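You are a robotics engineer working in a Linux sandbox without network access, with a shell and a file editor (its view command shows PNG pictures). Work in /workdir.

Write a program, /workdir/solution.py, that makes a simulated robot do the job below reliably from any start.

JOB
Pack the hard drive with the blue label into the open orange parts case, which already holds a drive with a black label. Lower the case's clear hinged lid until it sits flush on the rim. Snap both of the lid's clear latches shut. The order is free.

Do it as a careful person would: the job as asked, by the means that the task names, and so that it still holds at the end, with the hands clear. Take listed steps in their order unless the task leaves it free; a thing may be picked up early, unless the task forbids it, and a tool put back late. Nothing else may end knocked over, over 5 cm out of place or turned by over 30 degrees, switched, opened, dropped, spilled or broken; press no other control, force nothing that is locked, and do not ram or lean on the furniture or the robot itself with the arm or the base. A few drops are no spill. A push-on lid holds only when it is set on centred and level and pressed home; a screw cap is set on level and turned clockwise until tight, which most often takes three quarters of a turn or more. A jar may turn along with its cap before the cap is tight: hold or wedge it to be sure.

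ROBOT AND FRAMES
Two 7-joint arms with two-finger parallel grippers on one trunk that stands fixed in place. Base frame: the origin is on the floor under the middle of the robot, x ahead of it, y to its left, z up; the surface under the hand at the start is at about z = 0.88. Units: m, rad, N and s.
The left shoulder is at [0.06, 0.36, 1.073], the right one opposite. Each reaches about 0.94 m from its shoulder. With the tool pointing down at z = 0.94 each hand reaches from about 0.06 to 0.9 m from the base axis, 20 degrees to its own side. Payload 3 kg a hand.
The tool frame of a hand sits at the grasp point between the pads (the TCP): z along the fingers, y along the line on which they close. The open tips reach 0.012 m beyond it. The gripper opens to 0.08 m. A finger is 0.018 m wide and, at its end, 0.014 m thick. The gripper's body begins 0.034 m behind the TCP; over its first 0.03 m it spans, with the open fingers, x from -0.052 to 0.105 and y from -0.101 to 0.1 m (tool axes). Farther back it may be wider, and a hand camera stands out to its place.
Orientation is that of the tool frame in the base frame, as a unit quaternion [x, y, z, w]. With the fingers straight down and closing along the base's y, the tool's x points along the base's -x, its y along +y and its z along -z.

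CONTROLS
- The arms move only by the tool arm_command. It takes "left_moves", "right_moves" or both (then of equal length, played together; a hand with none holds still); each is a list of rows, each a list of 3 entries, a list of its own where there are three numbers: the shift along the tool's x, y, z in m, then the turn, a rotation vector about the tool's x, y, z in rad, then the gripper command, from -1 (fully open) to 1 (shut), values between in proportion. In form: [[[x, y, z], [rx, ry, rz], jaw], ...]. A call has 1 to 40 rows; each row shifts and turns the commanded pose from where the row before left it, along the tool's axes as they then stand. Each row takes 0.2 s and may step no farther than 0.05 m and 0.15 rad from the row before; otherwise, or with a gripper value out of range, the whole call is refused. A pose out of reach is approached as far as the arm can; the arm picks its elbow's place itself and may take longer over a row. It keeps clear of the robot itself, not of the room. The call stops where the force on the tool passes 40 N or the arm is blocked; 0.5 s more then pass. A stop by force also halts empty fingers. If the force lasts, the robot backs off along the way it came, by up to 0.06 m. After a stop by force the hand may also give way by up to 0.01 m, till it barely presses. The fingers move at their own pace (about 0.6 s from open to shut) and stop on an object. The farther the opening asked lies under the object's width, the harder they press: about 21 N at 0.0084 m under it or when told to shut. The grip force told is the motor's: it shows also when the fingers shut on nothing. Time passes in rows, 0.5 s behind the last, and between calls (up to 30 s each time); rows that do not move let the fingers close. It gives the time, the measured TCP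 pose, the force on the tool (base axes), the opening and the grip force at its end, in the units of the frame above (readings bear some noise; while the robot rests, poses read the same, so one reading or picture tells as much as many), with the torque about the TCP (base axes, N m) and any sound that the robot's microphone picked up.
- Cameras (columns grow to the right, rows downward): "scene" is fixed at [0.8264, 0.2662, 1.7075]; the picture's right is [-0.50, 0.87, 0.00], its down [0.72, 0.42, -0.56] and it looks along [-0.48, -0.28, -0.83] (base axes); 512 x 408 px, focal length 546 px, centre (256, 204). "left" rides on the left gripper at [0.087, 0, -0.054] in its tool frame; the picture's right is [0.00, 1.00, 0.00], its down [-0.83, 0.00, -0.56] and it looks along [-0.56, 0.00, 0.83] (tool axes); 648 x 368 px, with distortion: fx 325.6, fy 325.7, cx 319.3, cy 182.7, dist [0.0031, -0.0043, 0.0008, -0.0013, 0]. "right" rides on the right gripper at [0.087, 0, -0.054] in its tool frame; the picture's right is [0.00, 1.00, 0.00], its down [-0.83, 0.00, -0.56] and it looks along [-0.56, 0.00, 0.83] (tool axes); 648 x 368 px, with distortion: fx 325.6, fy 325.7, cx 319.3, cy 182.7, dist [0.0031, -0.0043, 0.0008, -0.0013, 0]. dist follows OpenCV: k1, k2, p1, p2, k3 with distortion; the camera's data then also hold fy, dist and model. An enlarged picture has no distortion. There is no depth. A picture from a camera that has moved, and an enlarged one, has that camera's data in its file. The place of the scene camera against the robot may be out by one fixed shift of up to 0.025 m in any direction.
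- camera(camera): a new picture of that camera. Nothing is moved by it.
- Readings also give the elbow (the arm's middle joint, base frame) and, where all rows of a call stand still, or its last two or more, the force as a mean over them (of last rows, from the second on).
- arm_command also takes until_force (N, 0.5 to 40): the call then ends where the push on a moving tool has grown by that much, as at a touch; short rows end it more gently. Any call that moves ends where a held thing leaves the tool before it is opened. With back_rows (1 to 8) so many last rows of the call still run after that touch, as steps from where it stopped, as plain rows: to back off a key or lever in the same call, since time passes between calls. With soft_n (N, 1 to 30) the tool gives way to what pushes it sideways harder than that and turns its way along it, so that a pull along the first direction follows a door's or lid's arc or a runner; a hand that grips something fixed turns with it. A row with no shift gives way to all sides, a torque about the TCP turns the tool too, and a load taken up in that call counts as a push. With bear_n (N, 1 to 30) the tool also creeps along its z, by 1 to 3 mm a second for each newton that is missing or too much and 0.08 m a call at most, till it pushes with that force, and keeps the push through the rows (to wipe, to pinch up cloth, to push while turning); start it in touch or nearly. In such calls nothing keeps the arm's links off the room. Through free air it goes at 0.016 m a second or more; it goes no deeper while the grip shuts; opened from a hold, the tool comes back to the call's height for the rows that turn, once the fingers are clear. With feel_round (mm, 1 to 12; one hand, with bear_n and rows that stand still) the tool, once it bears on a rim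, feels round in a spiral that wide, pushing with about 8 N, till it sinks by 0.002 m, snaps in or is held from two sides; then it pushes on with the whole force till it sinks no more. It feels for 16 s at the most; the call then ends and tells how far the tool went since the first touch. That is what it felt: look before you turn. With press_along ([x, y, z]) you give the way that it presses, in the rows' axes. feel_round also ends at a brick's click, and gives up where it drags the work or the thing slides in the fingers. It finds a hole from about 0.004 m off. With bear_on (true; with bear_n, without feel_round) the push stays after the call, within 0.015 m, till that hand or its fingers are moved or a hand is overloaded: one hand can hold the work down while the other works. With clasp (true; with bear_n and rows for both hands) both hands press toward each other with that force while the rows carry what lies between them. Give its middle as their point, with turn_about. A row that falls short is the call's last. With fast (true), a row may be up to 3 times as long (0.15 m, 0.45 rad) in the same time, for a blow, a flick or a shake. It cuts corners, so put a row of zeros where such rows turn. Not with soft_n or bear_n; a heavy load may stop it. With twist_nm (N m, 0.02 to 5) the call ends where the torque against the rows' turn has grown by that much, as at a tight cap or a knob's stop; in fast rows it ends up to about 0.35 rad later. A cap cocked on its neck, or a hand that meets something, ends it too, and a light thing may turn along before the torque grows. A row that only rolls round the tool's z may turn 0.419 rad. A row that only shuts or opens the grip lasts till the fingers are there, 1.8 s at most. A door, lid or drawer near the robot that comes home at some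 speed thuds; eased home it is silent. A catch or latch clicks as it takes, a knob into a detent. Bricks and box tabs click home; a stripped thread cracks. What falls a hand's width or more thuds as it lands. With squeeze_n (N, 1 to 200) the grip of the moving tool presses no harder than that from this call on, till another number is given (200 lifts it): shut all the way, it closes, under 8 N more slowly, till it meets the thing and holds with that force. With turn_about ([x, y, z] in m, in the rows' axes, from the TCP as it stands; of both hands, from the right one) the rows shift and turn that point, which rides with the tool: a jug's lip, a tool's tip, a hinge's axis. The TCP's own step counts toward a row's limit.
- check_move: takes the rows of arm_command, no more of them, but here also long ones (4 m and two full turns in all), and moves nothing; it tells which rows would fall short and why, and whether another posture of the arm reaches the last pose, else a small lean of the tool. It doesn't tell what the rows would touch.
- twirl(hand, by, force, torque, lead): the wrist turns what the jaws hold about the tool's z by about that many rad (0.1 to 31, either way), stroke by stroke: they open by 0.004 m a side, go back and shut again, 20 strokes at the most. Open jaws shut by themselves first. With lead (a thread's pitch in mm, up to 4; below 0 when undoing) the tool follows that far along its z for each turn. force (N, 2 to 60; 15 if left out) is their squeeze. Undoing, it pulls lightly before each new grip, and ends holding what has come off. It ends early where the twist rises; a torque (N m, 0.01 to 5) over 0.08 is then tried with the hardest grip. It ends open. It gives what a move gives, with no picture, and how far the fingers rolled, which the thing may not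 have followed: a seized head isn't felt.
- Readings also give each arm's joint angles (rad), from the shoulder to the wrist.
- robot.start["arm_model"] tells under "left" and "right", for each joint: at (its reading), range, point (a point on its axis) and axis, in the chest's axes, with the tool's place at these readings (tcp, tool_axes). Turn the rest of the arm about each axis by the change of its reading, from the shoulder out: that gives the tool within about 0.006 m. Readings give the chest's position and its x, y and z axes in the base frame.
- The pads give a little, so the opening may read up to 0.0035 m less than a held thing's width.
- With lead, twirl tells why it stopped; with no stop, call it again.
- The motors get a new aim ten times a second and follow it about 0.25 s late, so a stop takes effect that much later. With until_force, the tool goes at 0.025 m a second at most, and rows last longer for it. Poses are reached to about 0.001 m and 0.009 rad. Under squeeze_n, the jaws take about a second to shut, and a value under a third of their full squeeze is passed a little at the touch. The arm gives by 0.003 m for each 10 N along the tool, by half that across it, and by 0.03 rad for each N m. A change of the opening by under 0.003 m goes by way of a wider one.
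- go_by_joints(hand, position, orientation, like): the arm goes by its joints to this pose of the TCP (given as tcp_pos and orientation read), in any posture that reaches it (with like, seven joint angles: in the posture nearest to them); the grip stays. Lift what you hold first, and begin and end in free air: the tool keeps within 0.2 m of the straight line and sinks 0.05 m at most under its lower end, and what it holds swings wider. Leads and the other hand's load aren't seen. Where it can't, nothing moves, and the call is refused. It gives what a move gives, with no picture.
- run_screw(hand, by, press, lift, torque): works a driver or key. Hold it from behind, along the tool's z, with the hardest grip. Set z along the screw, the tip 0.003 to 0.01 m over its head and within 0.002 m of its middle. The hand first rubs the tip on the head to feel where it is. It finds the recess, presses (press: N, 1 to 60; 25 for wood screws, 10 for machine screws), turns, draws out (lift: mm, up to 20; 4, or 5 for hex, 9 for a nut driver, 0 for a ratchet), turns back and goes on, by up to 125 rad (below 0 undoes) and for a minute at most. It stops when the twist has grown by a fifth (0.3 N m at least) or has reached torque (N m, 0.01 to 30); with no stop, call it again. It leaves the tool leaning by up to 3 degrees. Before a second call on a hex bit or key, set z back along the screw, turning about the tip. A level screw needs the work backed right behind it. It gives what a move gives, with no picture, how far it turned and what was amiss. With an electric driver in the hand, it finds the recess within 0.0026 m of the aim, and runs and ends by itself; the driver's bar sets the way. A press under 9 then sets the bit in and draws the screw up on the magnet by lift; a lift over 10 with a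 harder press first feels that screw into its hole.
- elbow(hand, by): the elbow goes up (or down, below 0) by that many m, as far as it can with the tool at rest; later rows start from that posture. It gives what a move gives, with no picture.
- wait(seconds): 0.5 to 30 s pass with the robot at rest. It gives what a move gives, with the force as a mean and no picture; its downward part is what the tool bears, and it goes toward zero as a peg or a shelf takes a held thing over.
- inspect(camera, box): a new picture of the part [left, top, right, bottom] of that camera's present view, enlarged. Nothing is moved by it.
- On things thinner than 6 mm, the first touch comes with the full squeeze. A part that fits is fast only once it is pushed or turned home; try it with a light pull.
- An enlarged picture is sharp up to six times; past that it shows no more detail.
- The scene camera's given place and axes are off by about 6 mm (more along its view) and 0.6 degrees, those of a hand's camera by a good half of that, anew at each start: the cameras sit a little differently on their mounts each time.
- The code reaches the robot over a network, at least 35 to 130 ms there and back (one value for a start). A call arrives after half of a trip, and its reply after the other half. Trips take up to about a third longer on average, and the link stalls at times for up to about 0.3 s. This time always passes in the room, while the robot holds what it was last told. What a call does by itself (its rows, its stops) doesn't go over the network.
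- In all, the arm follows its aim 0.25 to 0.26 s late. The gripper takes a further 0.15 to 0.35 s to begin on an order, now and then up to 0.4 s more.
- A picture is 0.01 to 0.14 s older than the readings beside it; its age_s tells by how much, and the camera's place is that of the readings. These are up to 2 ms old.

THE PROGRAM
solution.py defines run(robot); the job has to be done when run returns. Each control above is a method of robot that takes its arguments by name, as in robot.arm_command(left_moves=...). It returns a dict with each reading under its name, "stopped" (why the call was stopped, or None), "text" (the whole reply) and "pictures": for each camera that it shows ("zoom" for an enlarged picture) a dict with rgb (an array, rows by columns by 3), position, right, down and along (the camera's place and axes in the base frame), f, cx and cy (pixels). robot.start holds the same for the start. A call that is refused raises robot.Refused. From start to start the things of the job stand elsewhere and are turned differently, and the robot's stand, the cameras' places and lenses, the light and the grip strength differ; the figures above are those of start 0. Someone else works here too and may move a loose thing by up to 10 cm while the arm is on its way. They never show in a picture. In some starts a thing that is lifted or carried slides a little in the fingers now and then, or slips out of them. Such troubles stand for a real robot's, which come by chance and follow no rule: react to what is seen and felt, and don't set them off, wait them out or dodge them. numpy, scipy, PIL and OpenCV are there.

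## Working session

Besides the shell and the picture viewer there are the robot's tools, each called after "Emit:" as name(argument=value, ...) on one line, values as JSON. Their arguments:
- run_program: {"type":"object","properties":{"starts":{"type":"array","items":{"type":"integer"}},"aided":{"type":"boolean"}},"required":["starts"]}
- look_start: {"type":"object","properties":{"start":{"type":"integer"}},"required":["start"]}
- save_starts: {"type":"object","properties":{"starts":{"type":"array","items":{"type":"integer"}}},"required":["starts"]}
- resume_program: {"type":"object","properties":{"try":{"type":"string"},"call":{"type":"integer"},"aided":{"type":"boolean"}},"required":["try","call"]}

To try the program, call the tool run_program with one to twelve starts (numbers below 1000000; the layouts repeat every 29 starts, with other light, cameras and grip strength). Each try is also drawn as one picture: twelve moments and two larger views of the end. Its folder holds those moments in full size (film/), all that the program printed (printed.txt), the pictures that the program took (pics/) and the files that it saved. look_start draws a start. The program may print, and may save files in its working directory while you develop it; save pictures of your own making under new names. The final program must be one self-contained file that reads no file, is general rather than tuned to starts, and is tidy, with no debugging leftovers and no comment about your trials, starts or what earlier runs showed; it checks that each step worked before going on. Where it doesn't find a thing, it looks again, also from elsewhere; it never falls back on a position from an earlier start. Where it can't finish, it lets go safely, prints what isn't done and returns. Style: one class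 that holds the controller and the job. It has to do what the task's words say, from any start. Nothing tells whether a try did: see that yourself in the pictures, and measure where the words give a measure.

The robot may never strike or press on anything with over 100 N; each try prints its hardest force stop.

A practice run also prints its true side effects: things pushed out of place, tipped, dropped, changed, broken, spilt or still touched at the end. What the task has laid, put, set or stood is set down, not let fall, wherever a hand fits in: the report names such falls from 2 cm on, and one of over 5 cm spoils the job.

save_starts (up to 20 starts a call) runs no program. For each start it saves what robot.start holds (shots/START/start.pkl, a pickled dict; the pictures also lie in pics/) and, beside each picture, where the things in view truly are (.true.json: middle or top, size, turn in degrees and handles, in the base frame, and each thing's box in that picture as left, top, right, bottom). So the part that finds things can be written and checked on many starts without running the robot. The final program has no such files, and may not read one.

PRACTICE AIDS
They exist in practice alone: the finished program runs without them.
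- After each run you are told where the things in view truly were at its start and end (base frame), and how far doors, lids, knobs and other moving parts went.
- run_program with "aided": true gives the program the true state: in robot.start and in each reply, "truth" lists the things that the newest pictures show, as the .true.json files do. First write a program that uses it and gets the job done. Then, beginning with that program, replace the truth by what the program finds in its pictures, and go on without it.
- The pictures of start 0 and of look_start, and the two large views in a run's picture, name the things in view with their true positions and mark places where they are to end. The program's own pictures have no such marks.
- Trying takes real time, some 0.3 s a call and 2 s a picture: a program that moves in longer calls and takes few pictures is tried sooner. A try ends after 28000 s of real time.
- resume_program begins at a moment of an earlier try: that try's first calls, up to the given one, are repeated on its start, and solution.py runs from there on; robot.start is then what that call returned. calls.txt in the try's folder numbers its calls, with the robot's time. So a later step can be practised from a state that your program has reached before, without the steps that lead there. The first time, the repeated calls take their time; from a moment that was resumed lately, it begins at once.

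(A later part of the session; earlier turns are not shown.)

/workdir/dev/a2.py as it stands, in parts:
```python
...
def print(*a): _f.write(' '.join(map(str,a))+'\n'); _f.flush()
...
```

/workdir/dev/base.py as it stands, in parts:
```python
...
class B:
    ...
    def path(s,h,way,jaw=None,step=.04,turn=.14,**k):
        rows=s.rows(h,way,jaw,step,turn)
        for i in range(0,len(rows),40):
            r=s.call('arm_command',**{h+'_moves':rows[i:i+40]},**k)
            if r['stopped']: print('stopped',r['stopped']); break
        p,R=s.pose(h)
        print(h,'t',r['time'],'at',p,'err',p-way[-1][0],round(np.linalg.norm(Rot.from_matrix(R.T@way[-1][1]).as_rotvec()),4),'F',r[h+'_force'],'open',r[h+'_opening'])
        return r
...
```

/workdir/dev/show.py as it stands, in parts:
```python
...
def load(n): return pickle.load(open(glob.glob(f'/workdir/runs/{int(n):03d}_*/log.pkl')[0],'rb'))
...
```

```bash
cd /workdir; python - <<'E'
import json,glob,numpy as np,sys
sys.path.insert(0,'dev'); from lay import LAY
for i in range(29):
    T={}
    for fn in glob.glob(f'shots/{i}/pics/*.true.json'):
        J=json.load(open(fn)); J=J if isinstance(J,list) else J.get('things',J.get('truth'))
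        for x in J:
            c=x.get('centre',x.get('top')); T[x['name']+str(np.round(c,2))]=(x['name'],c,x.get('size'))
    o=[(round(c[0]-max(s[:2])/2 if s else c[0],2),n,round(c[1],2),round(c[2]-.88,3)) for n,c,s in T.values() if c and -.3<c[1]<.4 and not any(k in n for k in('case','hard drive'))]
    o.sort(); tall=[x for x in o if x[3]>.025]
    print(i,LAY[i][0][0],o[:2],tall[:1])
E
grep -hE "in hand|LOST" runs/019_start6/log.txt | head -5 | cut -c1-90;  grep -hE "in hand|LOST" runs/019_start22/log.txt | head -6| cut -c1-90
```

```text
0 0.586 [(0.68, 'board fragment', 0.25, 0.004), (0.75, 'monitor socket', 0.28, 0.006)] [(0.81, 'disk eraser switch', 0.21, 0.094)]
1 0.499 [(0.65, 'lithium cell', -0.23, 0.009), (0.67, 'flex offcut', -0.02, 0.008)] [(0.8, 'cell tester', -0.12, 0.032)]
2 0.51 [(0.6, 'lithium cell', -0.18, 0.009), (0.62, 'flex offcut', 0.03, 0.008)] [(0.76, 'erase button', 0.08, 0.097)]
3 0.457 [] []
4 0.51 [(0.65, 'lithium cell', -0.23, 0.009), (0.67, 'flex offcut', -0.02, 0.008)] [(0.81, 'erase button', 0.03, 0.097)]
5 0.495 [] []
6 0.477 [(0.6, 'lithium cell', -0.18, 0.009), (0.63, 'board fragment', 0.25, 0.004)] [(0.76, 'board preheater', -0.27, 0.036)]
7 0.396 [(0.71, 'disk eraser switch', 0.21, 0.094), (0.71, 'erase button', 0.08, 0.097)] [(0.71, 'disk eraser switch', 0.21, 0.094)]
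8 0.527 [(0.65, 'lithium cell', -0.18, 0.009), (0.67, 'flex offcut', 0.03, 0.008)] [(0.8, 'cell tester', -0.07, 0.032)]
9 0.465 [(0.62, 'flex offcut', 0.03, 0.008), (0.76, 'erase button', 0.08, 0.097)] [(0.76, 'erase button', 0.08, 0.097)]
10 0.471 [(0.65, 'lithium cell', -0.23, 0.009), (0.67, 'flex offcut', -0.02, 0.008)] [(0.8, 'test button', -0.17, 0.029)]
11 0.541 [(0.6, 'lithium cell', -0.23, 0.009), (0.62, 'flex offcut', -0.02, 0.008)] [(0.75, 'test button', -0.17, 0.029)]
12 0.477 [(0.6, 'lithium cell', -0.18, 0.009), (0.62, 'flex offcut', 0.03, 0.008)] [(0.75, 'cell tester', -0.07, 0.032)]
13 0.496 [(0.65, 'lithium cell', -0.18, 0.009), (0.69, 'lithium cell', -0.18, 0.009)] [(0.8, 'test button', -0.12, 0.029)]
14 0.427 [(0.55, 'lithium cell', -0.13, 0.009), (0.57, 'flex offcut', 0.08, 0.008)] [(0.71, 'erase button', 0.13, 0.097)]
15 0.564 [] []
16 0.418 [(0.57, 'flex offcut', -0.02, 0.008), (0.58, 'board fragment', 0.2, 0.004)] [(0.7, 'test button', -0.17, 0.029)]
17 0.491 [(0.6, 'lithium cell', -0.18, 0.009), (0.62, 'flex offcut', 0.03, 0.008)] [(0.76, 'disk eraser switch', 0.21, 0.094)]
18 0.515 [(0.65, 'lithium cell', -0.13, 0.009), (0.67, 'flex offcut', 0.08, 0.008)] []
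19 0.488 [(0.6, 'lithium cell', -0.18, 0.009), (0.63, 'board fragment', 0.25, 0.004)] [(0.76, 'disk eraser switch', 0.21, 0.094)]
20 0.484 [(0.62, 'flex offcut', 0.03, 0.008), (0.68, 'steel bracket', 0.04, 0.004)] [(0.76, 'disk eraser switch', 0.21, 0.094)]
21 0.481 [(0.65, 'lithium cell', -0.13, 0.009), (0.67, 'flex offcut', 0.08, 0.008)] [(0.8, 'test button', -0.07, 0.029)]
22 0.502 [(0.55, 'lithium cell', -0.23, 0.009), (0.59, 'lithium cell', -0.23, 0.009)] [(0.7, 'test button', -0.17, 0.029)]
23 0.466 [(0.65, 'lithium cell', -0.18, 0.009), (0.68, 'board fragment', 0.25, 0.004)] [(0.8, 'test button', -0.12, 0.029)]
24 0.474 [(0.55, 'lithium cell', -0.18, 0.009), (0.57, 'flex offcut', 0.03, 0.008)] [(0.7, 'test button', -0.12, 0.029)]
25 0.396 [(0.6, 'lithium cell', -0.13, 0.009), (0.62, 'flex offcut', 0.08, 0.008)] [(0.75, 'test button', -0.07, 0.029)]
26 0.479 [] []
27 0.44 [(0.55, 'lithium cell', -0.23, 0.009), (0.58, 'board fragment', 0.2, 0.004)] [(0.71, 'disk eraser', 0.09, 0.065)]
28 0.46 [(0.62, 'flex offcut', 0.03, 0.008), (0.76, 'erase button', 0.08, 0.097)] [(0.76, 'erase button', 0.08, 0.097)]
in hand gripped 35.7 [2.2 0.6 9.6] tilt 0 z 0.0 open 0.0695 39.1
in hand carry 38.0 [ 22.8   2.7 100. ] tilt 9 z 0.012 open 0.0702 0.0
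in hand carry 39.2 [ 30.4 -13.  132.9] tilt 0 z 0.0 open 0.0 30.2
LOST
in hand gripped 52.2 [1.5 0.5 9.5] tilt 0 z 0.0 open 0.0693 38.7
in hand gripped 33.7 [ 1.7  0.6 10.4] tilt 0 z 0.0 open 0.0695 42.5
in hand carry 35.9 [ 1.8 -0.2 11.1] tilt 0 z 0.029 open 0.0695 42.7
in hand carry 37.7 [ 2.6 -0.2 10.9] tilt 0 z 0.029 open 0.0695 43.0
in hand carry 39.5 [ 2.5 -0.2 10.1] tilt 1 z 0.03 open 0.0695 43.2
in hand carry 42.2 [11.   1.4 39. ] tilt 0 z 0.0 open 0.0001 33.6
LOST
```

Emit:
run_program(starts=[38,42,47,37,32,36,41,45,48,54,57,52])

```text
start 38: the program ran to its end; ended at 122 s after 85 calls; force stops 0; side effects: none; picture: runs/021_start38/film.png
truly, at the start (base frame, m): hard drive middle [0.503, -0.386, 0.885], turned 177.0 degrees; parts case lid middle [0.477, -0.163, 0.988], turned to 92.0 degrees (shut 0.0, open 92.0); left case latch middle [0.536, -0.152, 1.064], turned to 80.0 degrees (shut 0.0, open 80.0); right case latch middle [0.416, -0.176, 1.064], turned to 80.0 degrees (shut 0.0, open 80.0); erase button middle [0.761, 0.076, 0.977], slid to -0.0 (shut 0.0, open 0.003); disk eraser switch middle [0.757, 0.206, 0.974], turned to -22.0 degrees (shut -22.0, open 22.0); flex offcut middle [0.639, 0.03, 0.888], turned 44.0 degrees; steel bracket middle [0.695, 0.039, 0.884], turned 111.0 degrees; cell tester spring contact middle [0.83, -0.037, 0.944], slid to -0.0 (shut 0.0, open 0.011); test button middle [0.751, -0.116, 0.909], slid to -0.0 (shut 0.0, open 0.003); hard drive middle [0.5, -0.095, 0.889], turned -169.0 degrees; disk eraser drawer middle [0.811, 0.14, 0.909], slid to 0.0 (shut 0.0, open 0.125); parts case middle [0.465, -0.1, 0.903], turned -169.0 degrees; cell tester middle [0.82, -0.07, 0.912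], turned -90.0 degrees; disk eraser middle [0.88, 0.14, 0.945], turned -90.0 degrees; board fragment middle [0.65, 0.25, 0.884], turned -90.0 degrees
truly, at the end (base frame, m): parts case lid middle [0.465, -0.103, 0.932], turned to -0.0 degrees (shut 0.0, open 92.0); left case latch middle [0.513, -0.03, 0.917], turned to 0.1 degrees (shut 0.0, open 80.0); right case latch middle [0.393, -0.053, 0.917], turned to 0.1 degrees (shut 0.0, open 80.0); parts case middle [0.465, -0.1, 0.903], turned -169.0 degrees; lithium cell middle [0.635, -0.18, 0.889], turned -90.0 degrees; lithium cell middle [0.669, -0.18, 0.889], turned -90.0 degrees; flex offcut middle [0.639, 0.03, 0.888], turned 44.0 degrees; lithium cell middle [0.703, -0.18, 0.889], turned -90.0 degrees; test button middle [0.751, -0.116, 0.909], slid to -0.0 (shut 0.0, open 0.003); steel bracket middle [0.695, 0.039, 0.884], turned 111.0 degrees; router board middle [0.66, -0.31, 0.887], turned -90.0 degrees; erase button middle [0.761, 0.076, 0.977], slid to -0.0 (shut 0.0, open 0.003); choke coil middle [0.65, -0.385, 0.883], turned 86.0 degrees; cell tester spring contact middle [0.83, -0.037, 0.944], slid to -0.0 (shut 0.0, open 0.011); preheater dial middle [0.744, -0.326, 0.91], turned to 0.0 degrees (shut 0.0, open 120.0); cell tester middle [0.82, -0.07, 0.912], turned -90.0 degrees
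truly, parts that move: parts case lid turns from 0 (shut) to 92 (open) degrees: 92 at the start, -0 to 92 on the way, -0 at the end; left case latch turns from 0 (shut) to 80 (open) degrees: 80 at the start, 0.1 to 80 on the way, 0.1 at the end; right case latch turns from 0 (shut) to 80 (open) degrees: 80 at the start, 0.1 to 80 on the way, 0.1 at the end; erase button slides from 0 (shut) to 3 (open) mm: -0 at the start, -0 to -0 on the way, -0 at the end; disk eraser switch turns from -22 (shut) to 22 (open) degrees: -22 at the start, -22 to -22 on the way, -22 at the end; cell tester spring contact slides from 0 (shut) to 11 (open) mm: -0 at the start, -0 to -0 on the way, -0 at the end; test button slides from 0 (shut) to 3 (open) mm: -0 at the start, -0 to -0 on the way, -0 at the end; disk eraser drawer slides from 0 (shut) to 125 (open) mm: 0 at the start, 0 to 0 on the way, 0 at the end
The drive is packed, the lid is flush and both latches are shut.

start 42: the program ran to its end; ended at 146 s after 98 calls; force stops 0; side effects: none; picture: runs/021_start42/film.png
truly, at the start (base frame, m): hard drive middle [0.518, -0.398, 0.885], turned 72.0 degrees; orange parts case top [0.496, 0.033, 0.883], turned 149.0 degrees; parts case lid middle [0.465, -0.02, 0.988], turned to 92.0 degrees (shut 0.0, open 92.0); left case latch middle [0.516, -0.052, 1.064], turned to 80.0 degrees (shut 0.0, open 80.0); right case latch middle [0.411, 0.01, 1.064], turned to 80.0 degrees (shut 0.0, open 80.0); disk eraser switch middle [0.807, 0.206, 0.974], turned to -22.0 degrees (shut -22.0, open 22.0); router board middle [0.71, -0.31, 0.887], turned -90.0 degrees; board fragment middle [0.7, 0.25, 0.884], turned -90.0 degrees; preheater dial middle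 [0.794, -0.326, 0.91], turned to 0.0 degrees (shut 0.0, open 120.0); erase button middle [0.811, 0.076, 0.977], slid to -0.0 (shut 0.0, open 0.003); lithium cell middle [0.685, -0.18, 0.889], turned -90.0 degrees; lithium cell middle [0.719, -0.18, 0.889], turned -90.0 degrees; choke coil middle [0.7, -0.385, 0.883], turned 86.0 degrees; monitor socket middle [0.77, 0.285, 0.886], turned -23.0 degrees; lithium cell middle [0.753, -0.18, 0.889], turned -90.0 degrees; flex offcut middle [0.683, -0.454, 0.887], turned 153.0 degrees
truly, at the end (base frame, m): parts case lid middle [0.495, 0.03, 0.932], turned to -0.0 degrees (shut 0.0, open 92.0); left case latch middle [0.578, 0.054, 0.917], turned to -0.0 degrees (shut 0.0, open 80.0); right case latch middle [0.473, 0.115, 0.917], turned to -0.0 degrees (shut 0.0, open 80.0); parts case middle [0.496, 0.032, 0.903], turned 150.0 degrees; flex offcut middle [0.689, 0.03, 0.888], turned 44.0 degrees; steel bracket middle [0.745, 0.039, 0.884], turned 111.0 degrees; lithium cell middle [0.685, -0.18, 0.889], turned -90.0 degrees; board fragment middle [0.7, 0.25, 0.884], turned -90.0 degrees; disk eraser switch middle [0.807, 0.206, 0.974], turned to -22.0 degrees (shut -22.0, open 22.0); lithium cell middle [0.719, -0.18, 0.889], turned -90.0 degrees; lithium cell middle [0.753, -0.18, 0.889], turned -90.0 degrees
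truly, parts that move: parts case lid turns from 0 (shut) to 92 (open) degrees: 92 at the start, -0 to 92 on the way, -0 at the end; left case latch turns from 0 (shut) to 80 (open) degrees: 80 at the start, -0 to 80 on the way, -0 at the end; right case latch turns from 0 (shut) to 80 (open) degrees: 80 at the start, -0 to 80 on the way, -0 at the end; disk eraser switch turns from -22 (shut) to 22 (open) degrees: -22 at the start, -22 to -22 on the way, -22 at the end; preheater dial turns from 0 (shut) to 120 (open) degrees: 0 at the start, 0 to 0 on the way, 0 at the end; erase button slides from 0 (shut) to 3 (open) mm: -0 at the start, -0 to -0 on the way, -0 at the end; scrap scale tare button slides from 0 (shut) to 2 (open) mm: -0 at the start, -0 to -0 on the way, -0 at the end; test button slides from 0 (shut) to 3 (open) mm: -0 at the start, -0 to -0 on the way, -0 at the end
The drive is packed, the lid is flush and both latches are shut.

start 47: the program ran to its end; ended at 124 s after 92 calls; force stops 0; side effects: none; picture: runs/021_start47/film.png
truly, at the start (base frame, m): hard drive middle [0.462, -0.252, 0.885], turned 114.0 degrees; orange parts case top [0.515, 0.297, 0.883], turned -115.0 degrees; parts case lid middle [0.571, 0.271, 0.988], turned to 92.0 degrees (shut 0.0, open 92.0); left case latch middle [0.597, 0.325, 1.064], turned to 80.0 degrees (shut 0.0, open 80.0); right case latch middle [0.546, 0.214, 1.064], turned to 80.0 degrees (shut 0.0, open 80.0); flex offcut middle [0.689, 0.08, 0.888], turned 44.0 degrees; lithium cell middle [0.685, -0.13, 0.889], turned -90.0 degrees; erase button middle [0.811, 0.126, 0.977], slid to -0.0 (shut 0.0, open 0.003); lithium cell middle [0.719, -0.13, 0.889],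 turned -90.0 degrees; steel bracket middle [0.745, 0.089, 0.884], turned 111.0 degrees; test button middle [0.801, -0.066, 0.909], slid to -0.0 (shut 0.0, open 0.003); lithium cell middle [0.753, -0.13, 0.889], turned -90.0 degrees; cell tester spring contact middle [0.88, 0.013, 0.944], slid to -0.0 (shut 0.0, open 0.011); parts case middle [0.513, 0.298, 0.903], turned -115.0 degrees; hard drive middle [0.53, 0.33, 0.889], turned -115.0 degrees; disk eraser switch middle [0.807, 0.256, 0.974], turned to -22.0 degrees (shut -22.0, open 22.0)
truly, at the end (base frame, m): parts case lid middle [0.517, 0.295, 0.932], turned to -0.0 degrees (shut 0.0, open 92.0); left case latch middle [0.488, 0.376, 0.917], turned to -0.0 degrees (shut 0.0, open 80.0); right case latch middle [0.434, 0.267, 0.917], turned to 0.1 degrees (shut 0.0, open 80.0); parts case middle [0.515, 0.296, 0.903], turned -116.0 degrees; board fragment middle [0.7, 0.3, 0.884], turned -90.0 degrees; disk eraser switch middle [0.807, 0.256, 0.974], turned to -22.0 degrees (shut -22.0, open 22.0); erase button middle [0.811, 0.126, 0.977], slid to -0.0 (shut 0.0, open 0.003); flex offcut middle [0.689, 0.08, 0.888], turned 44.0 degrees; steel bracket middle [0.745, 0.089, 0.884], turned 111.0 degrees; disk eraser drawer middle [0.861, 0.19, 0.909], slid to 0.0 (shut 0.0, open 0.125)
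truly, parts that move: parts case lid turns from 0 (shut) to 92 (open) degrees: 92 at the start, -0 to 92 on the way, -0 at the end; left case latch turns from 0 (shut) to 80 (open) degrees: 80 at the start, -0 to 80 on the way, -0 at the end; right case latch turns from 0 (shut) to 80 (open) degrees: 80 at the start, 0.1 to 80 on the way, 0.1 at the end; erase button slides from 0 (shut) to 3 (open) mm: -0 at the start, -0 to -0 on the way, -0 at the end; test button slides from 0 (shut) to 3 (open) mm: -0 at the start, -0 to -0 on the way, -0 at the end; cell tester spring contact slides from 0 (shut) to 11 (open) mm: -0 at the start, -0 to -0 on the way, -0 at the end; disk eraser switch turns from -22 (shut) to 22 (open) degrees: -22 at the start, -22 to -22 on the way, -22 at the end; laptop lid turns from 0 (shut) to 120 (open) degrees: -0 at the start, -0 to -0 on the way, -0 at the end
The drive is packed, the lid is flush and both latches are shut.

start 37: the program ran to its end; ended at 160 s after 120 calls; force stops 0; side effects: none; picture: runs/021_start37/film.png
truly, at the start (base frame, m): hard drive middle [0.679, -0.058, 0.885], turned -28.0 degrees; orange parts case top [0.527, 0.142, 0.883], turned 136.0 degrees; parts case lid middle [0.484, 0.097, 0.988], turned to 92.0 degrees (shut 0.0, open 92.0); left case latch middle [0.527, 0.055, 1.064], turned to 80.0 degrees (shut 0.0, open 80.0); right case latch middle [0.439, 0.139, 1.064], turned to 80.0 degrees (shut 0.0, open 80.0); lithium cell middle [0.685, -0.18, 0.889], turned -90.0 degrees; lithium cell middle [0.719, -0.18, 0.889], turned -90.0 degrees; flex offcut middle [0.689, 0.03, 0.888], turned 44.0 degrees; hard drive middle [0.553, 0.117, 0.889], turned 136.0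 degrees; erase button middle [0.811, 0.076, 0.977], slid to -0.0 (shut 0.0, open 0.003); lithium cell middle [0.753, -0.18, 0.889], turned -90.0 degrees; parts case middle [0.529, 0.144, 0.903], turned 136.0 degrees; test button middle [0.801, -0.116, 0.909], slid to -0.0 (shut 0.0, open 0.003); disk eraser switch middle [0.807, 0.206, 0.974], turned to -22.0 degrees (shut -22.0, open 22.0); steel bracket middle [0.745, 0.039, 0.884], turned 111.0 degrees; board fragment middle [0.7, 0.25, 0.884], turned -90.0 degrees
truly, at the end (base frame, m): parts case lid middle [0.525, 0.14, 0.932], turned to -0.0 degrees (shut 0.0, open 92.0); left case latch middle [0.612, 0.144, 0.917], turned to -0.0 degrees (shut 0.0, open 80.0); right case latch middle [0.522, 0.228, 0.917], turned to -0.0 degrees (shut 0.0, open 80.0); parts case middle [0.527, 0.142, 0.903], turned 137.0 degrees; flex offcut middle [0.689, 0.03, 0.888], turned 44.0 degrees; board fragment middle [0.7, 0.25, 0.884], turned -90.0 degrees; disk eraser switch middle [0.807, 0.206, 0.974], turned to -22.0 degrees (shut -22.0, open 22.0); steel bracket middle [0.745, 0.039, 0.884], turned 111.0 degrees; monitor socket middle [0.77, 0.285, 0.886], turned -23.0 degrees; disk eraser drawer middle [0.861, 0.14, 0.909], slid to 0.0 (shut 0.0, open 0.125)
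truly, parts that move: parts case lid turns from 0 (shut) to 92 (open) degrees: 92 at the start, -0 to 92 on the way, -0 at the end; left case latch turns from 0 (shut) to 80 (open) degrees: 80 at the start, -0 to 80 on the way, -0 at the end; right case latch turns from 0 (shut) to 80 (open) degrees: 80 at the start, -0 to 80 on the way, -0 at the end; erase button slides from 0 (shut) to 3 (open) mm: -0 at the start, -0 to -0 on the way, -0 at the end; test button slides from 0 (shut) to 3 (open) mm: -0 at the start, -0 to -0 on the way, -0 at the end; disk eraser switch turns from -22 (shut) to 22 (open) degrees: -22 at the start, -22 to -22 on the way, -22 at the end; laptop lid turns from 0 (shut) to 120 (open) degrees: -0 at the start, -0 to -0 on the way, -0 at the end; cell tester spring contact slides from 0 (shut) to 11 (open) mm: -0 at the start, -0 to -0 on the way, -0 at the end
The drive is packed, the lid is flush and both latches are shut.

start 32: the program ran to its end; ended at 117 s after 94 calls; force stops 0; side effects: none; picture: runs/021_start32/film.png
truly, at the start (base frame, m): hard drive middle [0.399, -0.083, 0.885], turned -97.0 degrees; orange parts case top [0.456, 0.303, 0.883], turned 80.0 degrees; parts case lid middle [0.395, 0.313, 0.988], turned to 92.0 degrees (shut 0.0, open 92.0); left case latch middle [0.384, 0.254, 1.064], turned to 80.0 degrees (shut 0.0, open 80.0); right case latch middle [0.404, 0.375, 1.064], turned to 80.0 degrees (shut 0.0, open 80.0); screwdriver tray middle [0.482, 0.559, 0.9], turned -93.0 degrees; parts case middle [0.458, 0.303, 0.903], turned 80.0 degrees; precision screwdriver middle [0.48, 0.521, 0.891], turned -93.0 degrees; erase button middle [0.761, 0.076, 0.977], slid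 to -0.0 (shut 0.0, open 0.003); precision screwdriver middle [0.481, 0.547, 0.891], turned -93.0 degrees; flex offcut middle [0.639, 0.03, 0.888], turned 44.0 degrees; precision screwdriver middle [0.483, 0.573, 0.891], turned -93.0 degrees; hard drive middle [0.45, 0.268, 0.889], turned 80.0 degrees; plastic offcut middle [0.577, 0.601, 0.922], turned -145.0 degrees; steel bracket middle [0.695, 0.039, 0.884], turned 111.0 degrees; disk eraser switch middle [0.757, 0.206, 0.974], turned to -22.0 degrees (shut -22.0, open 22.0)
truly, at the end (base frame, m): parts case lid middle [0.453, 0.303, 0.932], turned to -0.0 degrees (shut 0.0, open 92.0); left case latch middle [0.506, 0.234, 0.917], turned to -0.0 degrees (shut 0.0, open 80.0); right case latch middle [0.524, 0.355, 0.917], turned to -0.0 degrees (shut 0.0, open 80.0); parts case middle [0.456, 0.303, 0.903], turned 81.0 degrees; board fragment middle [0.65, 0.25, 0.884], turned -90.0 degrees; disk eraser switch middle [0.757, 0.206, 0.974], turned to -22.0 degrees (shut -22.0, open 22.0); monitor socket middle [0.72, 0.285, 0.886], turned -23.0 degrees; erase button middle [0.761, 0.076, 0.977], slid to -0.0 (shut 0.0, open 0.003); flex offcut middle [0.639, 0.03, 0.888], turned 44.0 degrees
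truly, parts that move: parts case lid turns from 0 (shut) to 92 (open) degrees: 92 at the start, -0 to 92 on the way, -0 at the end; left case latch turns from 0 (shut) to 80 (open) degrees: 80 at the start, -0 to 80 on the way, -0 at the end; right case latch turns from 0 (shut) to 80 (open) degrees: 80 at the start, -0 to 80 on the way, -0 at the end; erase button slides from 0 (shut) to 3 (open) mm: -0 at the start, -0 to -0 on the way, -0 at the end; disk eraser switch turns from -22 (shut) to 22 (open) degrees: -22 at the start, -22 to -22 on the way, -22 at the end; laptop lid turns from 0 (shut) to 120 (open) degrees: -0 at the start, -0 to -0 on the way, -0 at the end; test button slides from 0 (shut) to 3 (open) mm: -0 at the start, -0 to -0 on the way, -0 at the end; disk eraser drawer slides from 0 (shut) to 125 (open) mm: 0 at the start, 0 to 0 on the way, 0 at the end
The drive is packed, the lid is flush and both latches are shut.

start 36: the program ran to its end; ended at 142 s after 104 calls; force stops 0; side effects: none; picture: runs/021_start36/film.png
truly, at the start (base frame, m): hard drive middle [0.366, -0.214, 0.885], turned 177.0 degrees; parts case lid middle [0.349, 0.129, 0.988], turned to 92.0 degrees (shut 0.0, open 92.0); left case latch middle [0.386, 0.083, 1.064], turned to 80.0 degrees (shut 0.0, open 80.0); right case latch middle [0.308, 0.176, 1.064], turned to 80.0 degrees (shut 0.0, open 80.0); erase button middle [0.711, 0.076, 0.977], slid to -0.0 (shut 0.0, open 0.003); plastic offcut middle [0.527, 0.601, 0.922], turned -145.0 degrees; precision screwdriver middle [0.43, 0.521, 0.891], turned -93.0 degrees; precision screwdriver middle [0.431, 0.547, 0.891], turned -93.0 degrees; board fragment middle [0.568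, 0.557, 0.896], turned 131.0 degrees; flex offcut middle [0.589, 0.03, 0.888], turned 44.0 degrees; screwdriver tray middle [0.432, 0.559, 0.9], turned -93.0 degrees; precision screwdriver middle [0.433, 0.573, 0.891], turned -93.0 degrees; choke coil middle [0.6, 0.551, 0.886], turned -180.0 degrees; plastic gear middle [0.617, 0.555, 0.892], turned -91.0 degrees; tuner can middle [0.585, 0.584, 0.888], turned -86.0 degrees; capacitor middle [0.593, 0.563, 0.885], turned 83.0 degrees
truly, at the end (base frame, m): parts case lid middle [0.394, 0.168, 0.932], turned to -0.0 degrees (shut 0.0, open 92.0); left case latch middle [0.481, 0.162, 0.917], turned to -0.0 degrees (shut 0.0, open 80.0); right case latch middle [0.403, 0.256, 0.917], turned to -0.0 degrees (shut 0.0, open 80.0); parts case middle [0.396, 0.17, 0.903], turned 130.0 degrees; board fragment middle [0.6, 0.25, 0.884], turned -90.0 degrees; disk eraser switch middle [0.707, 0.206, 0.974], turned to -22.0 degrees (shut -22.0, open 22.0); flex offcut middle [0.589, 0.03, 0.888], turned 44.0 degrees; erase button middle [0.711, 0.076, 0.977], slid to -0.0 (shut 0.0, open 0.003); monitor socket middle [0.67, 0.285, 0.886], turned -23.0 degrees; steel bracket middle [0.645, 0.039, 0.884], turned 111.0 degrees; usb socket middle [0.585, -0.54, 0.884], turned -140.0 degrees; flex offcut middle [0.583, -0.454, 0.887], turned 153.0 degrees
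truly, parts that move: parts case lid turns from 0 (shut) to 92 (open) degrees: 92 at the start, -0 to 92 on the way, -0 at the end; left case latch turns from 0 (shut) to 80 (open) degrees: 80 at the start, -0 to 80 on the way, -0 at the end; right case latch turns from 0 (shut) to 80 (open) degrees: 80 at the start, -0 to 80 on the way, -0 at the end; erase button slides from 0 (shut) to 3 (open) mm: -0 at the start, -0 to -0 on the way, -0 at the end; laptop lid turns from 0 (shut) to 120 (open) degrees: -0 at the start, -0 to -0 on the way, -0 at the end; test button slides from 0 (shut) to 3 (open) mm: -0 at the start, -0 to -0 on the way, -0 at the end; disk eraser switch turns from -22 (shut) to 22 (open) degrees: -22 at the start, -22 to -22 on the way, -22 at the end; disk eraser drawer slides from 0 (shut) to 125 (open) mm: 0 at the start, 0 to 0 on the way, 0 at the end
The drive is packed, the lid is flush and both latches are shut.

start 41: the program ran to its end; ended at 118 s after 91 calls; force stops 0; side effects: none; picture: runs/021_start41/film.png
truly, at the start (base frame, m): hard drive middle [0.457, -0.174, 0.885], turned 50.0 degrees; orange parts case top [0.476, 0.172, 0.883], turned 126.0 degrees; parts case lid middle [0.426, 0.136, 0.988], turned to 92.0 degrees (shut 0.0, open 92.0); left case latch middle [0.46, 0.087, 1.064], turned to 80.0 degrees (shut 0.0, open 80.0); right case latch middle [0.389, 0.186, 1.064], turned to 80.0 degrees (shut 0.0, open 80.0); precision screwdriver middle [0.48, 0.521, 0.891], turned -93.0 degrees; plastic offcut middle [0.577, 0.601, 0.922], turned -145.0 degrees; precision screwdriver middle [0.481, 0.547, 0.891], turned -93.0 degrees; board fragment middle [0.618, 0.557, 0.896],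 turned 131.0 degrees; disk eraser switch middle [0.757, 0.206, 0.974], turned to -22.0 degrees (shut -22.0, open 22.0); screwdriver tray middle [0.482, 0.559, 0.9], turned -93.0 degrees; precision screwdriver middle [0.483, 0.573, 0.891], turned -93.0 degrees; board fragment middle [0.65, 0.25, 0.884], turned -90.0 degrees; choke coil middle [0.65, 0.551, 0.886], turned -180.0 degrees; choke coil middle [0.686, 0.517, 0.883], turned 98.0 degrees; plastic gear middle [0.667, 0.555, 0.892], turned -91.0 degrees
truly, at the end (base frame, m): parts case lid middle [0.474, 0.171, 0.932], turned to -0.0 degrees (shut 0.0, open 92.0); left case latch middle [0.56, 0.158, 0.917], turned to 0.0 degrees (shut 0.0, open 80.0); right case latch middle [0.489, 0.258, 0.917], turned to -0.0 degrees (shut 0.0, open 80.0); parts case middle [0.476, 0.172, 0.903], turned 125.0 degrees; board fragment middle [0.65, 0.25, 0.884], turned -90.0 degrees; disk eraser switch middle [0.757, 0.206, 0.974], turned to -22.0 degrees (shut -22.0, open 22.0); flex offcut middle [0.639, 0.03, 0.888], turned 44.0 degrees; erase button middle [0.761, 0.076, 0.977], slid to -0.0 (shut 0.0, open 0.003); monitor socket middle [0.72, 0.285, 0.886], turned -23.0 degrees; steel bracket middle [0.695, 0.039, 0.884], turned 111.0 degrees; disk eraser drawer middle [0.811, 0.14, 0.909], slid to 0.0 (shut 0.0, open 0.125)
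truly, parts that move: parts case lid turns from 0 (shut) to 92 (open) degrees: 92 at the start, -0 to 92 on the way, -0 at the end; left case latch turns from 0 (shut) to 80 (open) degrees: 80 at the start, 0 to 80 on the way, 0 at the end; right case latch turns from 0 (shut) to 80 (open) degrees: 80 at the start, -0 to 80 on the way, -0 at the end; disk eraser switch turns from -22 (shut) to 22 (open) degrees: -22 at the start, -22 to -22 on the way, -22 at the end; laptop lid turns from 0 (shut) to 120 (open) degrees: -0 at the start, -0 to -0 on the way, -0 at the end; erase button slides from 0 (shut) to 3 (open) mm: -0 at the start, -0 to -0 on the way, -0 at the end; disk eraser drawer slides from 0 (shut) to 125 (open) mm: 0 at the start, 0 to 0 on the way, 0 at the end; cell tester spring contact slides from 0 (shut) to 11 (open) mm: -0 at the start, -0 to -0 on the way, -0 at the end
The drive is packed, the lid is flush and both latches are shut.

start 45: the program ran to its end; ended at 118 s after 84 calls; force stops 0; side effects: none; picture: runs/021_start45/film.png
truly, at the start (base frame, m): hard drive middle [0.364, -0.36, 0.885], turned 88.0 degrees; orange parts case top [0.418, -0.123, 0.883], turned 13.0 degrees; parts case lid middle [0.404, -0.063, 0.988], turned to 92.0 degrees (shut 0.0, open 92.0); left case latch middle [0.345, -0.076, 1.064], turned to 80.0 degrees (shut 0.0, open 80.0); right case latch middle [0.464, -0.048, 1.064], turned to 80.0 degrees (shut 0.0, open 80.0); erase button middle [0.711, 0.026, 0.977], slid to -0.0 (shut 0.0, open 0.003); disk eraser switch middle [0.707, 0.156, 0.974], turned to -22.0 degrees (shut -22.0, open 22.0); flex offcut middle [0.589, -0.02, 0.888], turned 44.0 degrees; steel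 bracket middle [0.645, -0.011, 0.884], turned 111.0 degrees; disk eraser drawer middle [0.761, 0.09, 0.909], slid to 0.0 (shut 0.0, open 0.125); cell tester spring contact middle [0.78, -0.087, 0.944], slid to -0.0 (shut 0.0, open 0.011); board fragment middle [0.6, 0.2, 0.884], turned -90.0 degrees; disk eraser middle [0.83, 0.09, 0.945], turned -90.0 degrees; monitor socket middle [0.67, 0.235, 0.886], turned -23.0 degrees; test button middle [0.701, -0.166, 0.909], slid to -0.0 (shut 0.0, open 0.003); parts case middle [0.419, -0.125, 0.903], turned 13.0 degrees
truly, at the end (base frame, m): parts case lid middle [0.418, -0.123, 0.932], turned to -0.0 degrees (shut 0.0, open 92.0); left case latch middle [0.374, -0.197, 0.917], turned to -0.0 degrees (shut 0.0, open 80.0); right case latch middle [0.493, -0.168, 0.917], turned to -0.0 degrees (shut 0.0, open 80.0); parts case middle [0.418, -0.125, 0.903], turned 14.0 degrees; lithium cell middle [0.585, -0.23, 0.889], turned -90.0 degrees; flex offcut middle [0.589, -0.02, 0.888], turned 44.0 degrees; lithium cell middle [0.619, -0.23, 0.889], turned -90.0 degrees; lithium cell middle [0.653, -0.23, 0.889], turned -90.0 degrees; steel bracket middle [0.645, -0.011, 0.884], turned 111.0 degrees; test button middle [0.701, -0.166, 0.909], slid to -0.0 (shut 0.0, open 0.003); erase button middle [0.711, 0.026, 0.977], slid to -0.0 (shut 0.0, open 0.003); router board middle [0.61, -0.36, 0.887], turned -90.0 degrees; cell tester spring contact middle [0.78, -0.087, 0.944], slid to -0.0 (shut 0.0, open 0.011); cell tester middle [0.77, -0.12, 0.912], turned -90.0 degrees
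truly, parts that move: parts case lid turns from 0 (shut) to 92 (open) degrees: 92 at the start, -0 to 92 on the way, -0 at the end; left case latch turns from 0 (shut) to 80 (open) degrees: 80 at the start, -0 to 80 on the way, -0 at the end; right case latch turns from 0 (shut) to 80 (open) degrees: 80 at the start, -0 to 80 on the way, -0 at the end; erase button slides from 0 (shut) to 3 (open) mm: -0 at the start, -0 to -0 on the way, -0 at the end; disk eraser switch turns from -22 (shut) to 22 (open) degrees: -22 at the start, -22 to -22 on the way, -22 at the end; disk eraser drawer slides from 0 (shut) to 125 (open) mm: 0 at the start, 0 to 0 on the way, 0 at the end; cell tester spring contact slides from 0 (shut) to 11 (open) mm: -0 at the start, -0 to -0 on the way, -0 at the end; test button slides from 0 (shut) to 3 (open) mm: -0 at the start, -0 to -0 on the way, -0 at the end
The drive is packed, the lid is flush and both latches are shut.

start 48: the program ran to its end; ended at 251 s after 188 calls; force stops 0; side effects: none; picture: runs/021_start48/film.png
truly, at the start (base frame, m): hard drive middle [0.505, -0.21, 0.885], turned -172.0 degrees; orange parts case top [0.487, 0.028, 0.883], turned 127.0 degrees; parts case lid middle [0.438, -0.009, 0.988], turned to 92.0 degrees (shut 0.0, open 92.0); left case latch middle [0.473, -0.058, 1.064], turned to 80.0 degrees (shut 0.0, open 80.0); right case latch middle [0.4, 0.04, 1.064], turned to 80.0 degrees (shut 0.0, open 80.0); lithium cell middle [0.635, -0.18, 0.889], turned -90.0 degrees; lithium cell middle [0.669, -0.18, 0.889], turned -90.0 degrees; router board middle [0.66, -0.31, 0.887], turned -90.0 degrees; lithium cell middle [0.703, -0.18, 0.889], turned -90.0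 degrees; preheater dial middle [0.744, -0.326, 0.91], turned to 0.0 degrees (shut 0.0, open 120.0); choke coil middle [0.65, -0.385, 0.883], turned 86.0 degrees; parts case middle [0.489, 0.029, 0.903], turned 127.0 degrees; test button middle [0.751, -0.116, 0.909], slid to -0.0 (shut 0.0, open 0.003); hard drive middle [0.509, -0.001, 0.889], turned 127.0 degrees; disk eraser switch middle [0.757, 0.206, 0.974], turned to -22.0 degrees (shut -22.0, open 22.0); flex offcut middle [0.633, -0.454, 0.887], turned 153.0 degrees
truly, at the end (base frame, m): parts case lid middle [0.486, 0.027, 0.932], turned to -0.0 degrees (shut 0.0, open 92.0); left case latch middle [0.572, 0.017, 0.917], turned to -0.0 degrees (shut 0.0, open 80.0); right case latch middle [0.497, 0.114, 0.917], turned to -0.0 degrees (shut 0.0, open 80.0); parts case middle [0.488, 0.028, 0.903], turned 128.0 degrees; flex offcut middle [0.639, 0.03, 0.888], turned 44.0 degrees; erase button middle [0.761, 0.076, 0.977], slid to -0.0 (shut 0.0, open 0.003); steel bracket middle [0.695, 0.039, 0.884], turned 111.0 degrees; disk eraser switch middle [0.757, 0.206, 0.974], turned to -22.0 degrees (shut -22.0, open 22.0); lithium cell middle [0.635, -0.18, 0.889], turned -90.0 degrees; board fragment middle [0.65, 0.25, 0.884], turned -90.0 degrees; lithium cell middle [0.669, -0.18, 0.889], turned -90.0 degrees; test button middle [0.751, -0.116, 0.909], slid to -0.0 (shut 0.0, open 0.003); lithium cell middle [0.703, -0.18, 0.889], turned -90.0 degrees; disk eraser drawer middle [0.811, 0.14, 0.909], slid to 0.0 (shut 0.0, open 0.125); monitor socket middle [0.72, 0.285, 0.886], turned -23.0 degrees; cell tester middle [0.82, -0.07, 0.912], turned -90.0 degrees
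truly, parts that move: parts case lid turns from 0 (shut) to 92 (open) degrees: 92 at the start, -0 to 92 on the way, -0 at the end; left case latch turns from 0 (shut) to 80 (open) degrees: 80 at the start, -0 to 80 on the way, -0 at the end; right case latch turns from 0 (shut) to 80 (open) degrees: 80 at the start, -0 to 80 on the way, -0 at the end; preheater dial turns from 0 (shut) to 120 (open) degrees: 0 at the start, 0 to 0 on the way, 0 at the end; test button slides from 0 (shut) to 3 (open) mm: -0 at the start, -0 to -0 on the way, -0 at the end; disk eraser switch turns from -22 (shut) to 22 (open) degrees: -22 at the start, -22 to -22 on the way, -22 at the end; laptop lid turns from 0 (shut) to 120 (open) degrees: -0 at the start, -0 to -0 on the way, -0 at the end; erase button slides from 0 (shut) to 3 (open) mm: -0 at the start, -0 to -0 on the way, -0 at the end
The drive is packed, the lid is flush and both latches are shut.

start 54: the program ran to its end; ended at 149 s after 109 calls; force stops 0; side effects: none; picture: runs/021_start54/film.png
truly, at the start (base frame, m): hard drive middle [0.474, -0.116, 0.885], turned 176.0 degrees; parts case lid middle [0.458, 0.216, 0.988], turned to 92.0 degrees (shut 0.0, open 92.0); left case latch middle [0.46, 0.276, 1.064], turned to 80.0 degrees (shut 0.0, open 80.0); right case latch middle [0.457, 0.154, 1.064], turned to 80.0 degrees (shut 0.0, open 80.0); precision screwdriver middle [0.48, 0.571, 0.891], turned -93.0 degrees; precision screwdriver middle [0.481, 0.597, 0.891], turned -93.0 degrees; screwdriver tray middle [0.482, 0.609, 0.9], turned -93.0 degrees; lithium cell middle [0.635, -0.13, 0.889], turned -90.0 degrees; erase button middle [0.761, 0.126, 0.977], slid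 to -0.0 (shut 0.0, open 0.003); plastic offcut middle [0.577, 0.651, 0.922], turned -145.0 degrees; precision screwdriver middle [0.483, 0.623, 0.891], turned -93.0 degrees; flex offcut middle [0.639, 0.08, 0.888], turned 44.0 degrees; hard drive middle [0.397, 0.254, 0.889], turned -92.0 degrees; lithium cell middle [0.669, -0.13, 0.889], turned -90.0 degrees; board fragment middle [0.617, 0.607, 0.896], turned 131.0 degrees; test button middle [0.751, -0.066, 0.909], slid to -0.0 (shut 0.0, open 0.003)
truly, at the end (base frame, m): hard drive middle [0.398, 0.237, 0.898], turned 180.0 degrees; orange parts case top [0.398, 0.219, 0.883], turned -90.0 degrees; parts case lid middle [0.398, 0.219, 0.932], turned to -0.0 degrees (shut 0.0, open 92.0); left case latch middle [0.336, 0.279, 0.917], turned to 0.0 degrees (shut 0.0, open 80.0); right case latch middle [0.335, 0.157, 0.917], turned to -0.0 degrees (shut 0.0, open 80.0); parts case middle [0.395, 0.219, 0.903], turned -90.0 degrees; hard drive middle [0.398, 0.255, 0.889], turned -90.0 degrees; screwdriver tray middle [0.482, 0.609, 0.9], turned -93.0 degrees; flex offcut middle [0.639, 0.08, 0.888], turned 44.0 degrees; board fragment middle [0.65, 0.3, 0.884], turned -90.0 degrees; steel bracket middle [0.695, 0.089, 0.884], turned 111.0 degrees; monitor socket middle [0.72, 0.335, 0.886], turned -23.0 degrees
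truly, parts that move: parts case lid turns from 0 (shut) to 92 (open) degrees: 92 at the start, -0 to 92 on the way, -0 at the end; left case latch turns from 0 (shut) to 80 (open) degrees: 80 at the start, 0 to 80 on the way, 0 at the end; right case latch turns from 0 (shut) to 80 (open) degrees: 80 at the start, -0 to 80 on the way, -0 at the end; erase button slides from 0 (shut) to 3 (open) mm: -0 at the start, -0 to -0 on the way, -0 at the end; test button slides from 0 (shut) to 3 (open) mm: -0 at the start, -0 to -0 on the way, -0 at the end; laptop lid turns from 0 (shut) to 120 (open) degrees: -0 at the start, -0 to -0 on the way, -0 at the end; disk eraser switch turns from -22 (shut) to 22 (open) degrees: -22 at the start, -22 to -22 on the way, -22 at the end; preheater dial turns from 0 (shut) to 120 (open) degrees: 0 at the start, 0 to 0 on the way, 0 at the end
The drive is packed, the lid is flush and both latches are shut.

start 57: the program ran to its end; ended at 153 s after 132 calls; force stops 0; side effects: none; picture: runs/021_start57/film.png
truly, at the start (base frame, m): hard drive middle [0.531, -0.088, 0.885], turned 142.0 degrees; orange parts case top [0.461, 0.247, 0.883], turned -99.0 degrees; parts case lid middle [0.522, 0.237, 0.988], turned to 92.0 degrees (shut 0.0, open 92.0); left case latch middle [0.533, 0.296, 1.064], turned to 80.0 degrees (shut 0.0, open 80.0); right case latch middle [0.513, 0.176, 1.064], turned to 80.0 degrees (shut 0.0, open 80.0); hard drive middle [0.467, 0.282, 0.889], turned -99.0 degrees; parts case middle [0.459, 0.247, 0.903], turned -99.0 degrees; precision screwdriver middle [0.48, 0.521, 0.891], turned -93.0 degrees; screwdriver tray middle [0.482, 0.559, 0.9], turned -93.0 degrees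; precision screwdriver middle [0.481, 0.547, 0.891], turned -93.0 degrees; precision screwdriver middle [0.483, 0.573, 0.891], turned -93.0 degrees
truly, at the end (base frame, m): hard drive middle [0.466, 0.265, 0.898], turned 172.0 degrees; orange parts case top [0.464, 0.246, 0.883], turned -98.0 degrees; parts case lid middle [0.464, 0.246, 0.932], turned to -0.0 degrees (shut 0.0, open 92.0); left case latch middle [0.411, 0.315, 0.917], turned to -0.0 degrees (shut 0.0, open 80.0); right case latch middle [0.393, 0.194, 0.917], turned to -0.0 degrees (shut 0.0, open 80.0); parts case middle [0.461, 0.247, 0.903], turned -98.0 degrees; hard drive middle [0.469, 0.282, 0.889], turned -98.0 degrees; antenna lead middle [0.393, 0.664, 0.87]; antenna lead middle [0.413, 0.658, 0.868]; board fragment middle [0.65, 0.25, 0.884], turned -90.0 degrees; screwdriver tray middle [0.482, 0.559, 0.9], turned -93.0 degrees; precision screwdriver middle [0.481, 0.547, 0.891], turned -93.0 degrees; precision screwdriver middle [0.48, 0.521, 0.891], turned -93.0 degrees; precision screwdriver middle [0.483, 0.573, 0.891], turned -93.0 degrees; flex offcut middle [0.639, 0.03, 0.888], turned 44.0 degrees; laptop lid middle [0.382, 0.843, 0.912], turned to -0.0 degrees (shut 0.0, open 120.0)
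truly, parts that move: parts case lid turns from 0 (shut) to 92 (open) degrees: 92 at the start, -0 to 92 on the way, -0 at the end; left case latch turns from 0 (shut) to 80 (open) degrees: 80 at the start, -0 to 80 on the way, -0 at the end; right case latch turns from 0 (shut) to 80 (open) degrees: 80 at the start, -0 to 80 on the way, -0 at the end; laptop lid turns from 0 (shut) to 120 (open) degrees: -0 at the start, -0 to -0 on the way, -0 at the end; disk eraser switch turns from -22 (shut) to 22 (open) degrees: -22 at the start, -22 to -22 on the way, -22 at the end; erase button slides from 0 (shut) to 3 (open) mm: -0 at the start, -0 to -0 on the way, -0 at the end; test button slides from 0 (shut) to 3 (open) mm: -0 at the start, -0 to -0 on the way, -0 at the end; cell tester spring contact slides from 0 (shut) to 11 (open) mm: -0 at the start, -0 to -0 on the way, -0 at the end
The drive is packed, the lid is flush and both latches are shut.

start 52: the program ran to its end; ended at 178 s after 157 calls; force stops 0; side effects: none; picture: runs/021_start52/film.png
truly, at the start (base frame, m): hard drive middle [0.492, -0.216, 0.885], turned 54.0 degrees; parts case lid middle [0.527, 0.035, 0.988], turned to 92.0 degrees (shut 0.0, open 92.0); left case latch middle [0.539, 0.094, 1.064], turned to 80.0 degrees (shut 0.0, open 80.0); right case latch middle [0.516, -0.026, 1.064], turned to 80.0 degrees (shut 0.0, open 80.0); disk eraser switch middle [0.807, 0.206, 0.974], turned to -22.0 degrees (shut -22.0, open 22.0); lithium cell middle [0.685, -0.18, 0.889], turned -90.0 degrees; lithium cell middle [0.719, -0.18, 0.889], turned -90.0 degrees; board fragment middle [0.7, 0.25, 0.884], turned -90.0 degrees; router board middle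 [0.71, -0.31, 0.887], turned -90.0 degrees; lithium cell middle [0.753, -0.18, 0.889], turned -90.0 degrees; preheater dial middle [0.794, -0.326, 0.91], turned to 0.0 degrees (shut 0.0, open 120.0); choke coil middle [0.7, -0.385, 0.883], turned 86.0 degrees; hard drive middle [0.473, 0.082, 0.889], turned -101.0 degrees; monitor socket middle [0.77, 0.285, 0.886], turned -23.0 degrees; erase button middle [0.811, 0.076, 0.977], slid to -0.0 (shut 0.0, open 0.003); test button middle [0.801, -0.116, 0.909], slid to -0.0 (shut 0.0, open 0.003)
truly, at the end (base frame, m): parts case lid middle [0.477, 0.044, 0.932], turned to -0.0 degrees (shut 0.0, open 92.0); left case latch middle [0.431, 0.116, 0.917], turned to -0.0 degrees (shut 0.0, open 80.0); right case latch middle [0.402, -0.002, 0.917], turned to -0.0 degrees (shut 0.0, open 80.0); parts case middle [0.475, 0.044, 0.903], turned -103.0 degrees; hard drive middle [0.485, 0.079, 0.889], turned -103.0 degrees; flex offcut middle [0.689, 0.03, 0.888], turned 44.0 degrees; screwdriver tray middle [0.532, 0.559, 0.9], turned -93.0 degrees; steel bracket middle [0.745, 0.039, 0.884], turned 111.0 degrees; erase button middle [0.811, 0.076, 0.977], slid to -0.0 (shut 0.0, open 0.003); precision screwdriver middle [0.531, 0.547, 0.891], turned -93.0 degrees; precision screwdriver middle [0.53, 0.521, 0.891], turned -93.0 degrees; precision screwdriver middle [0.533, 0.573, 0.891], turned -93.0 degrees; lithium cell middle [0.685, -0.18, 0.889], turned -90.0 degrees; laptop lid middle [0.432, 0.843, 0.912], turned to -0.0 degrees (shut 0.0, open 120.0); laptop middle [0.434, 0.843, 0.894], turned -86.0 degrees; lithium cell middle [0.719, -0.18, 0.889], turned -90.0 degrees
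truly, parts that move: parts case lid turns from 0 (shut) to 92 (open) degrees: 92 at the start, -0 to 92 on the way, -0 at the end; left case latch turns from 0 (shut) to 80 (open) degrees: 80 at the start, -0 to 80 on the way, -0 at the end; right case latch turns from 0 (shut) to 80 (open) degrees: 80 at the start, -0 to 80 on the way, -0 at the end; disk eraser switch turns from -22 (shut) to 22 (open) degrees: -22 at the start, -22 to -22 on the way, -22 at the end; preheater dial turns from 0 (shut) to 120 (open) degrees: 0 at the start, 0 to 0 on the way, 0 at the end; erase button slides from 0 (shut) to 3 (open) mm: -0 at the start, -0 to -0 on the way, -0 at the end; test button slides from 0 (shut) to 3 (open) mm: -0 at the start, -0 to -0 on the way, -0 at the end; laptop lid turns from 0 (shut) to 120 (open) degrees: -0 at the start, -0 to -0 on the way, -0 at the end
The drive is packed, the lid is flush and both latches are shut.
```

```bash
cd /workdir; cat > dev/odd.sh <<'E'
#!/bin/bash
# unusual events of a run
for d in $(ls -d /workdir/runs/$1_*); do echo "== $(basename $d) $(grep -c 'no:' $d/log.txt) $(grep END $d/log.txt)"; grep -E "X |< [a-z_]+ False|> drag|Trace|Error|sticks True|see_shut_lid None" $d/log.txt | grep -v "None \[\] click" | sed 's/^ *//' | cut -c1-${2:-150}; done
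E
chmod +x dev/odd.sh; dev/odd.sh 021
```

```text
== 021_start32 0 END 117.3 cpu 2.3 pics 14
X arm_command 102.9  [] click
X arm_command 110.0  [] click
== 021_start36 0 END 141.6 cpu 2.3 pics 17
X arm_command 126.6  [] click
X arm_command 134.3  [] click
== 021_start37 0 END 159.5 cpu 2.9 pics 22
< close_in False q [ 0.5  0.5 -0.1  1.7 -0.2  0.8  1.1] drive [0.678 -0.057 -0.0000 -28 t0]
X arm_command 142.5  [] click
X arm_command 151.8  [] click
== 021_start38 0 END 121.5 cpu 1.8 pics 14
X arm_command 106.4  [] click
X arm_command 113.9  [] click
== 021_start41 0 END 117.8 cpu 2.0 pics 14
X arm_command 104.0  [] click
X arm_command 110.6  [] click
== 021_start42 0 END 145.5 cpu 2.6 pics 17
X arm_command 131.0  [] click
X arm_command 137.9  [] click
== 021_start45 0 END 117.8 cpu 1.8 pics 14
X arm_command 103.9  [] click
X arm_command 110.7  [] click
== 021_start47 1 END 123.6 cpu 2.4 pics 14
X arm_command 108.7  [] click
X arm_command 116.1  [] click
== 021_start48 0 END 251.2 cpu 4.6 pics 33
< lower_drive False q [ 0.3  0.4  0.4  1.9 -0.2  1.1 -3. ] drive [0.493 -0.212 -0.0008 8 t0]
< lower_drive False q [ 0.3  0.4  0.4  1.9 -0.2  1.1 -3. ] drive [0.493 -0.212 -0.0008 8 t0]
< carry False q [ 0.3  0.   0.5  1.8 -0.   1.1 -3. ]
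< lower_drive False q [ 0.5  0.4  0.3  1.9 -0.1  1.1 -3. ] drive [0.507 -0.216 -0.0008 8 t0]
< lower_drive False q [ 0.4  0.4  0.3  1.9 -0.1  1.1 -3. ] drive [0.507 -0.216 -0.0008 8 t0]
< carry False q [ 0.4  0.   0.3  1.8 -0.   1.1 -3. ]
X arm_command 237.2  [] click
X arm_command 243.9  [] click
== 021_start52 0 END 178.0 cpu 3.5 pics 25
X arm_command 38.3 stopped in row 9 (right hand): the held thing left the tool; the commanded pose is now the  
< carry False q [ 0.1 -0.4  0.4  2.5  0.2  0.8 -0. ]
X arm_command 60.7 stopped in row 10 (right hand): the held thing left the tool; the commanded pose is now th  
< carry False q [ 0.1 -0.4  0.4  2.5  0.2  0.7  0.1]
X arm_command 145.0  [] click
X arm_command 152.3  [] click
sticks True
< snap False q [ 0.6  0.2  0.4  2.1 -0.7  0.8  0.2]
== 021_start54 0 END 148.6 cpu 2.3 pics 18
X arm_command 133.9  [] click
X arm_command 141.4  [] click
== 021_start57 14 END 152.6 cpu 3.1 pics 19
< close_in False q [ 0.8  0.4 -0.   2.  -0.   0.5  0.1] drive [0.532 -0.088 -0.0000 143 t0]
X arm_command 137.4  [] click
X arm_command 144.9  [] click
```

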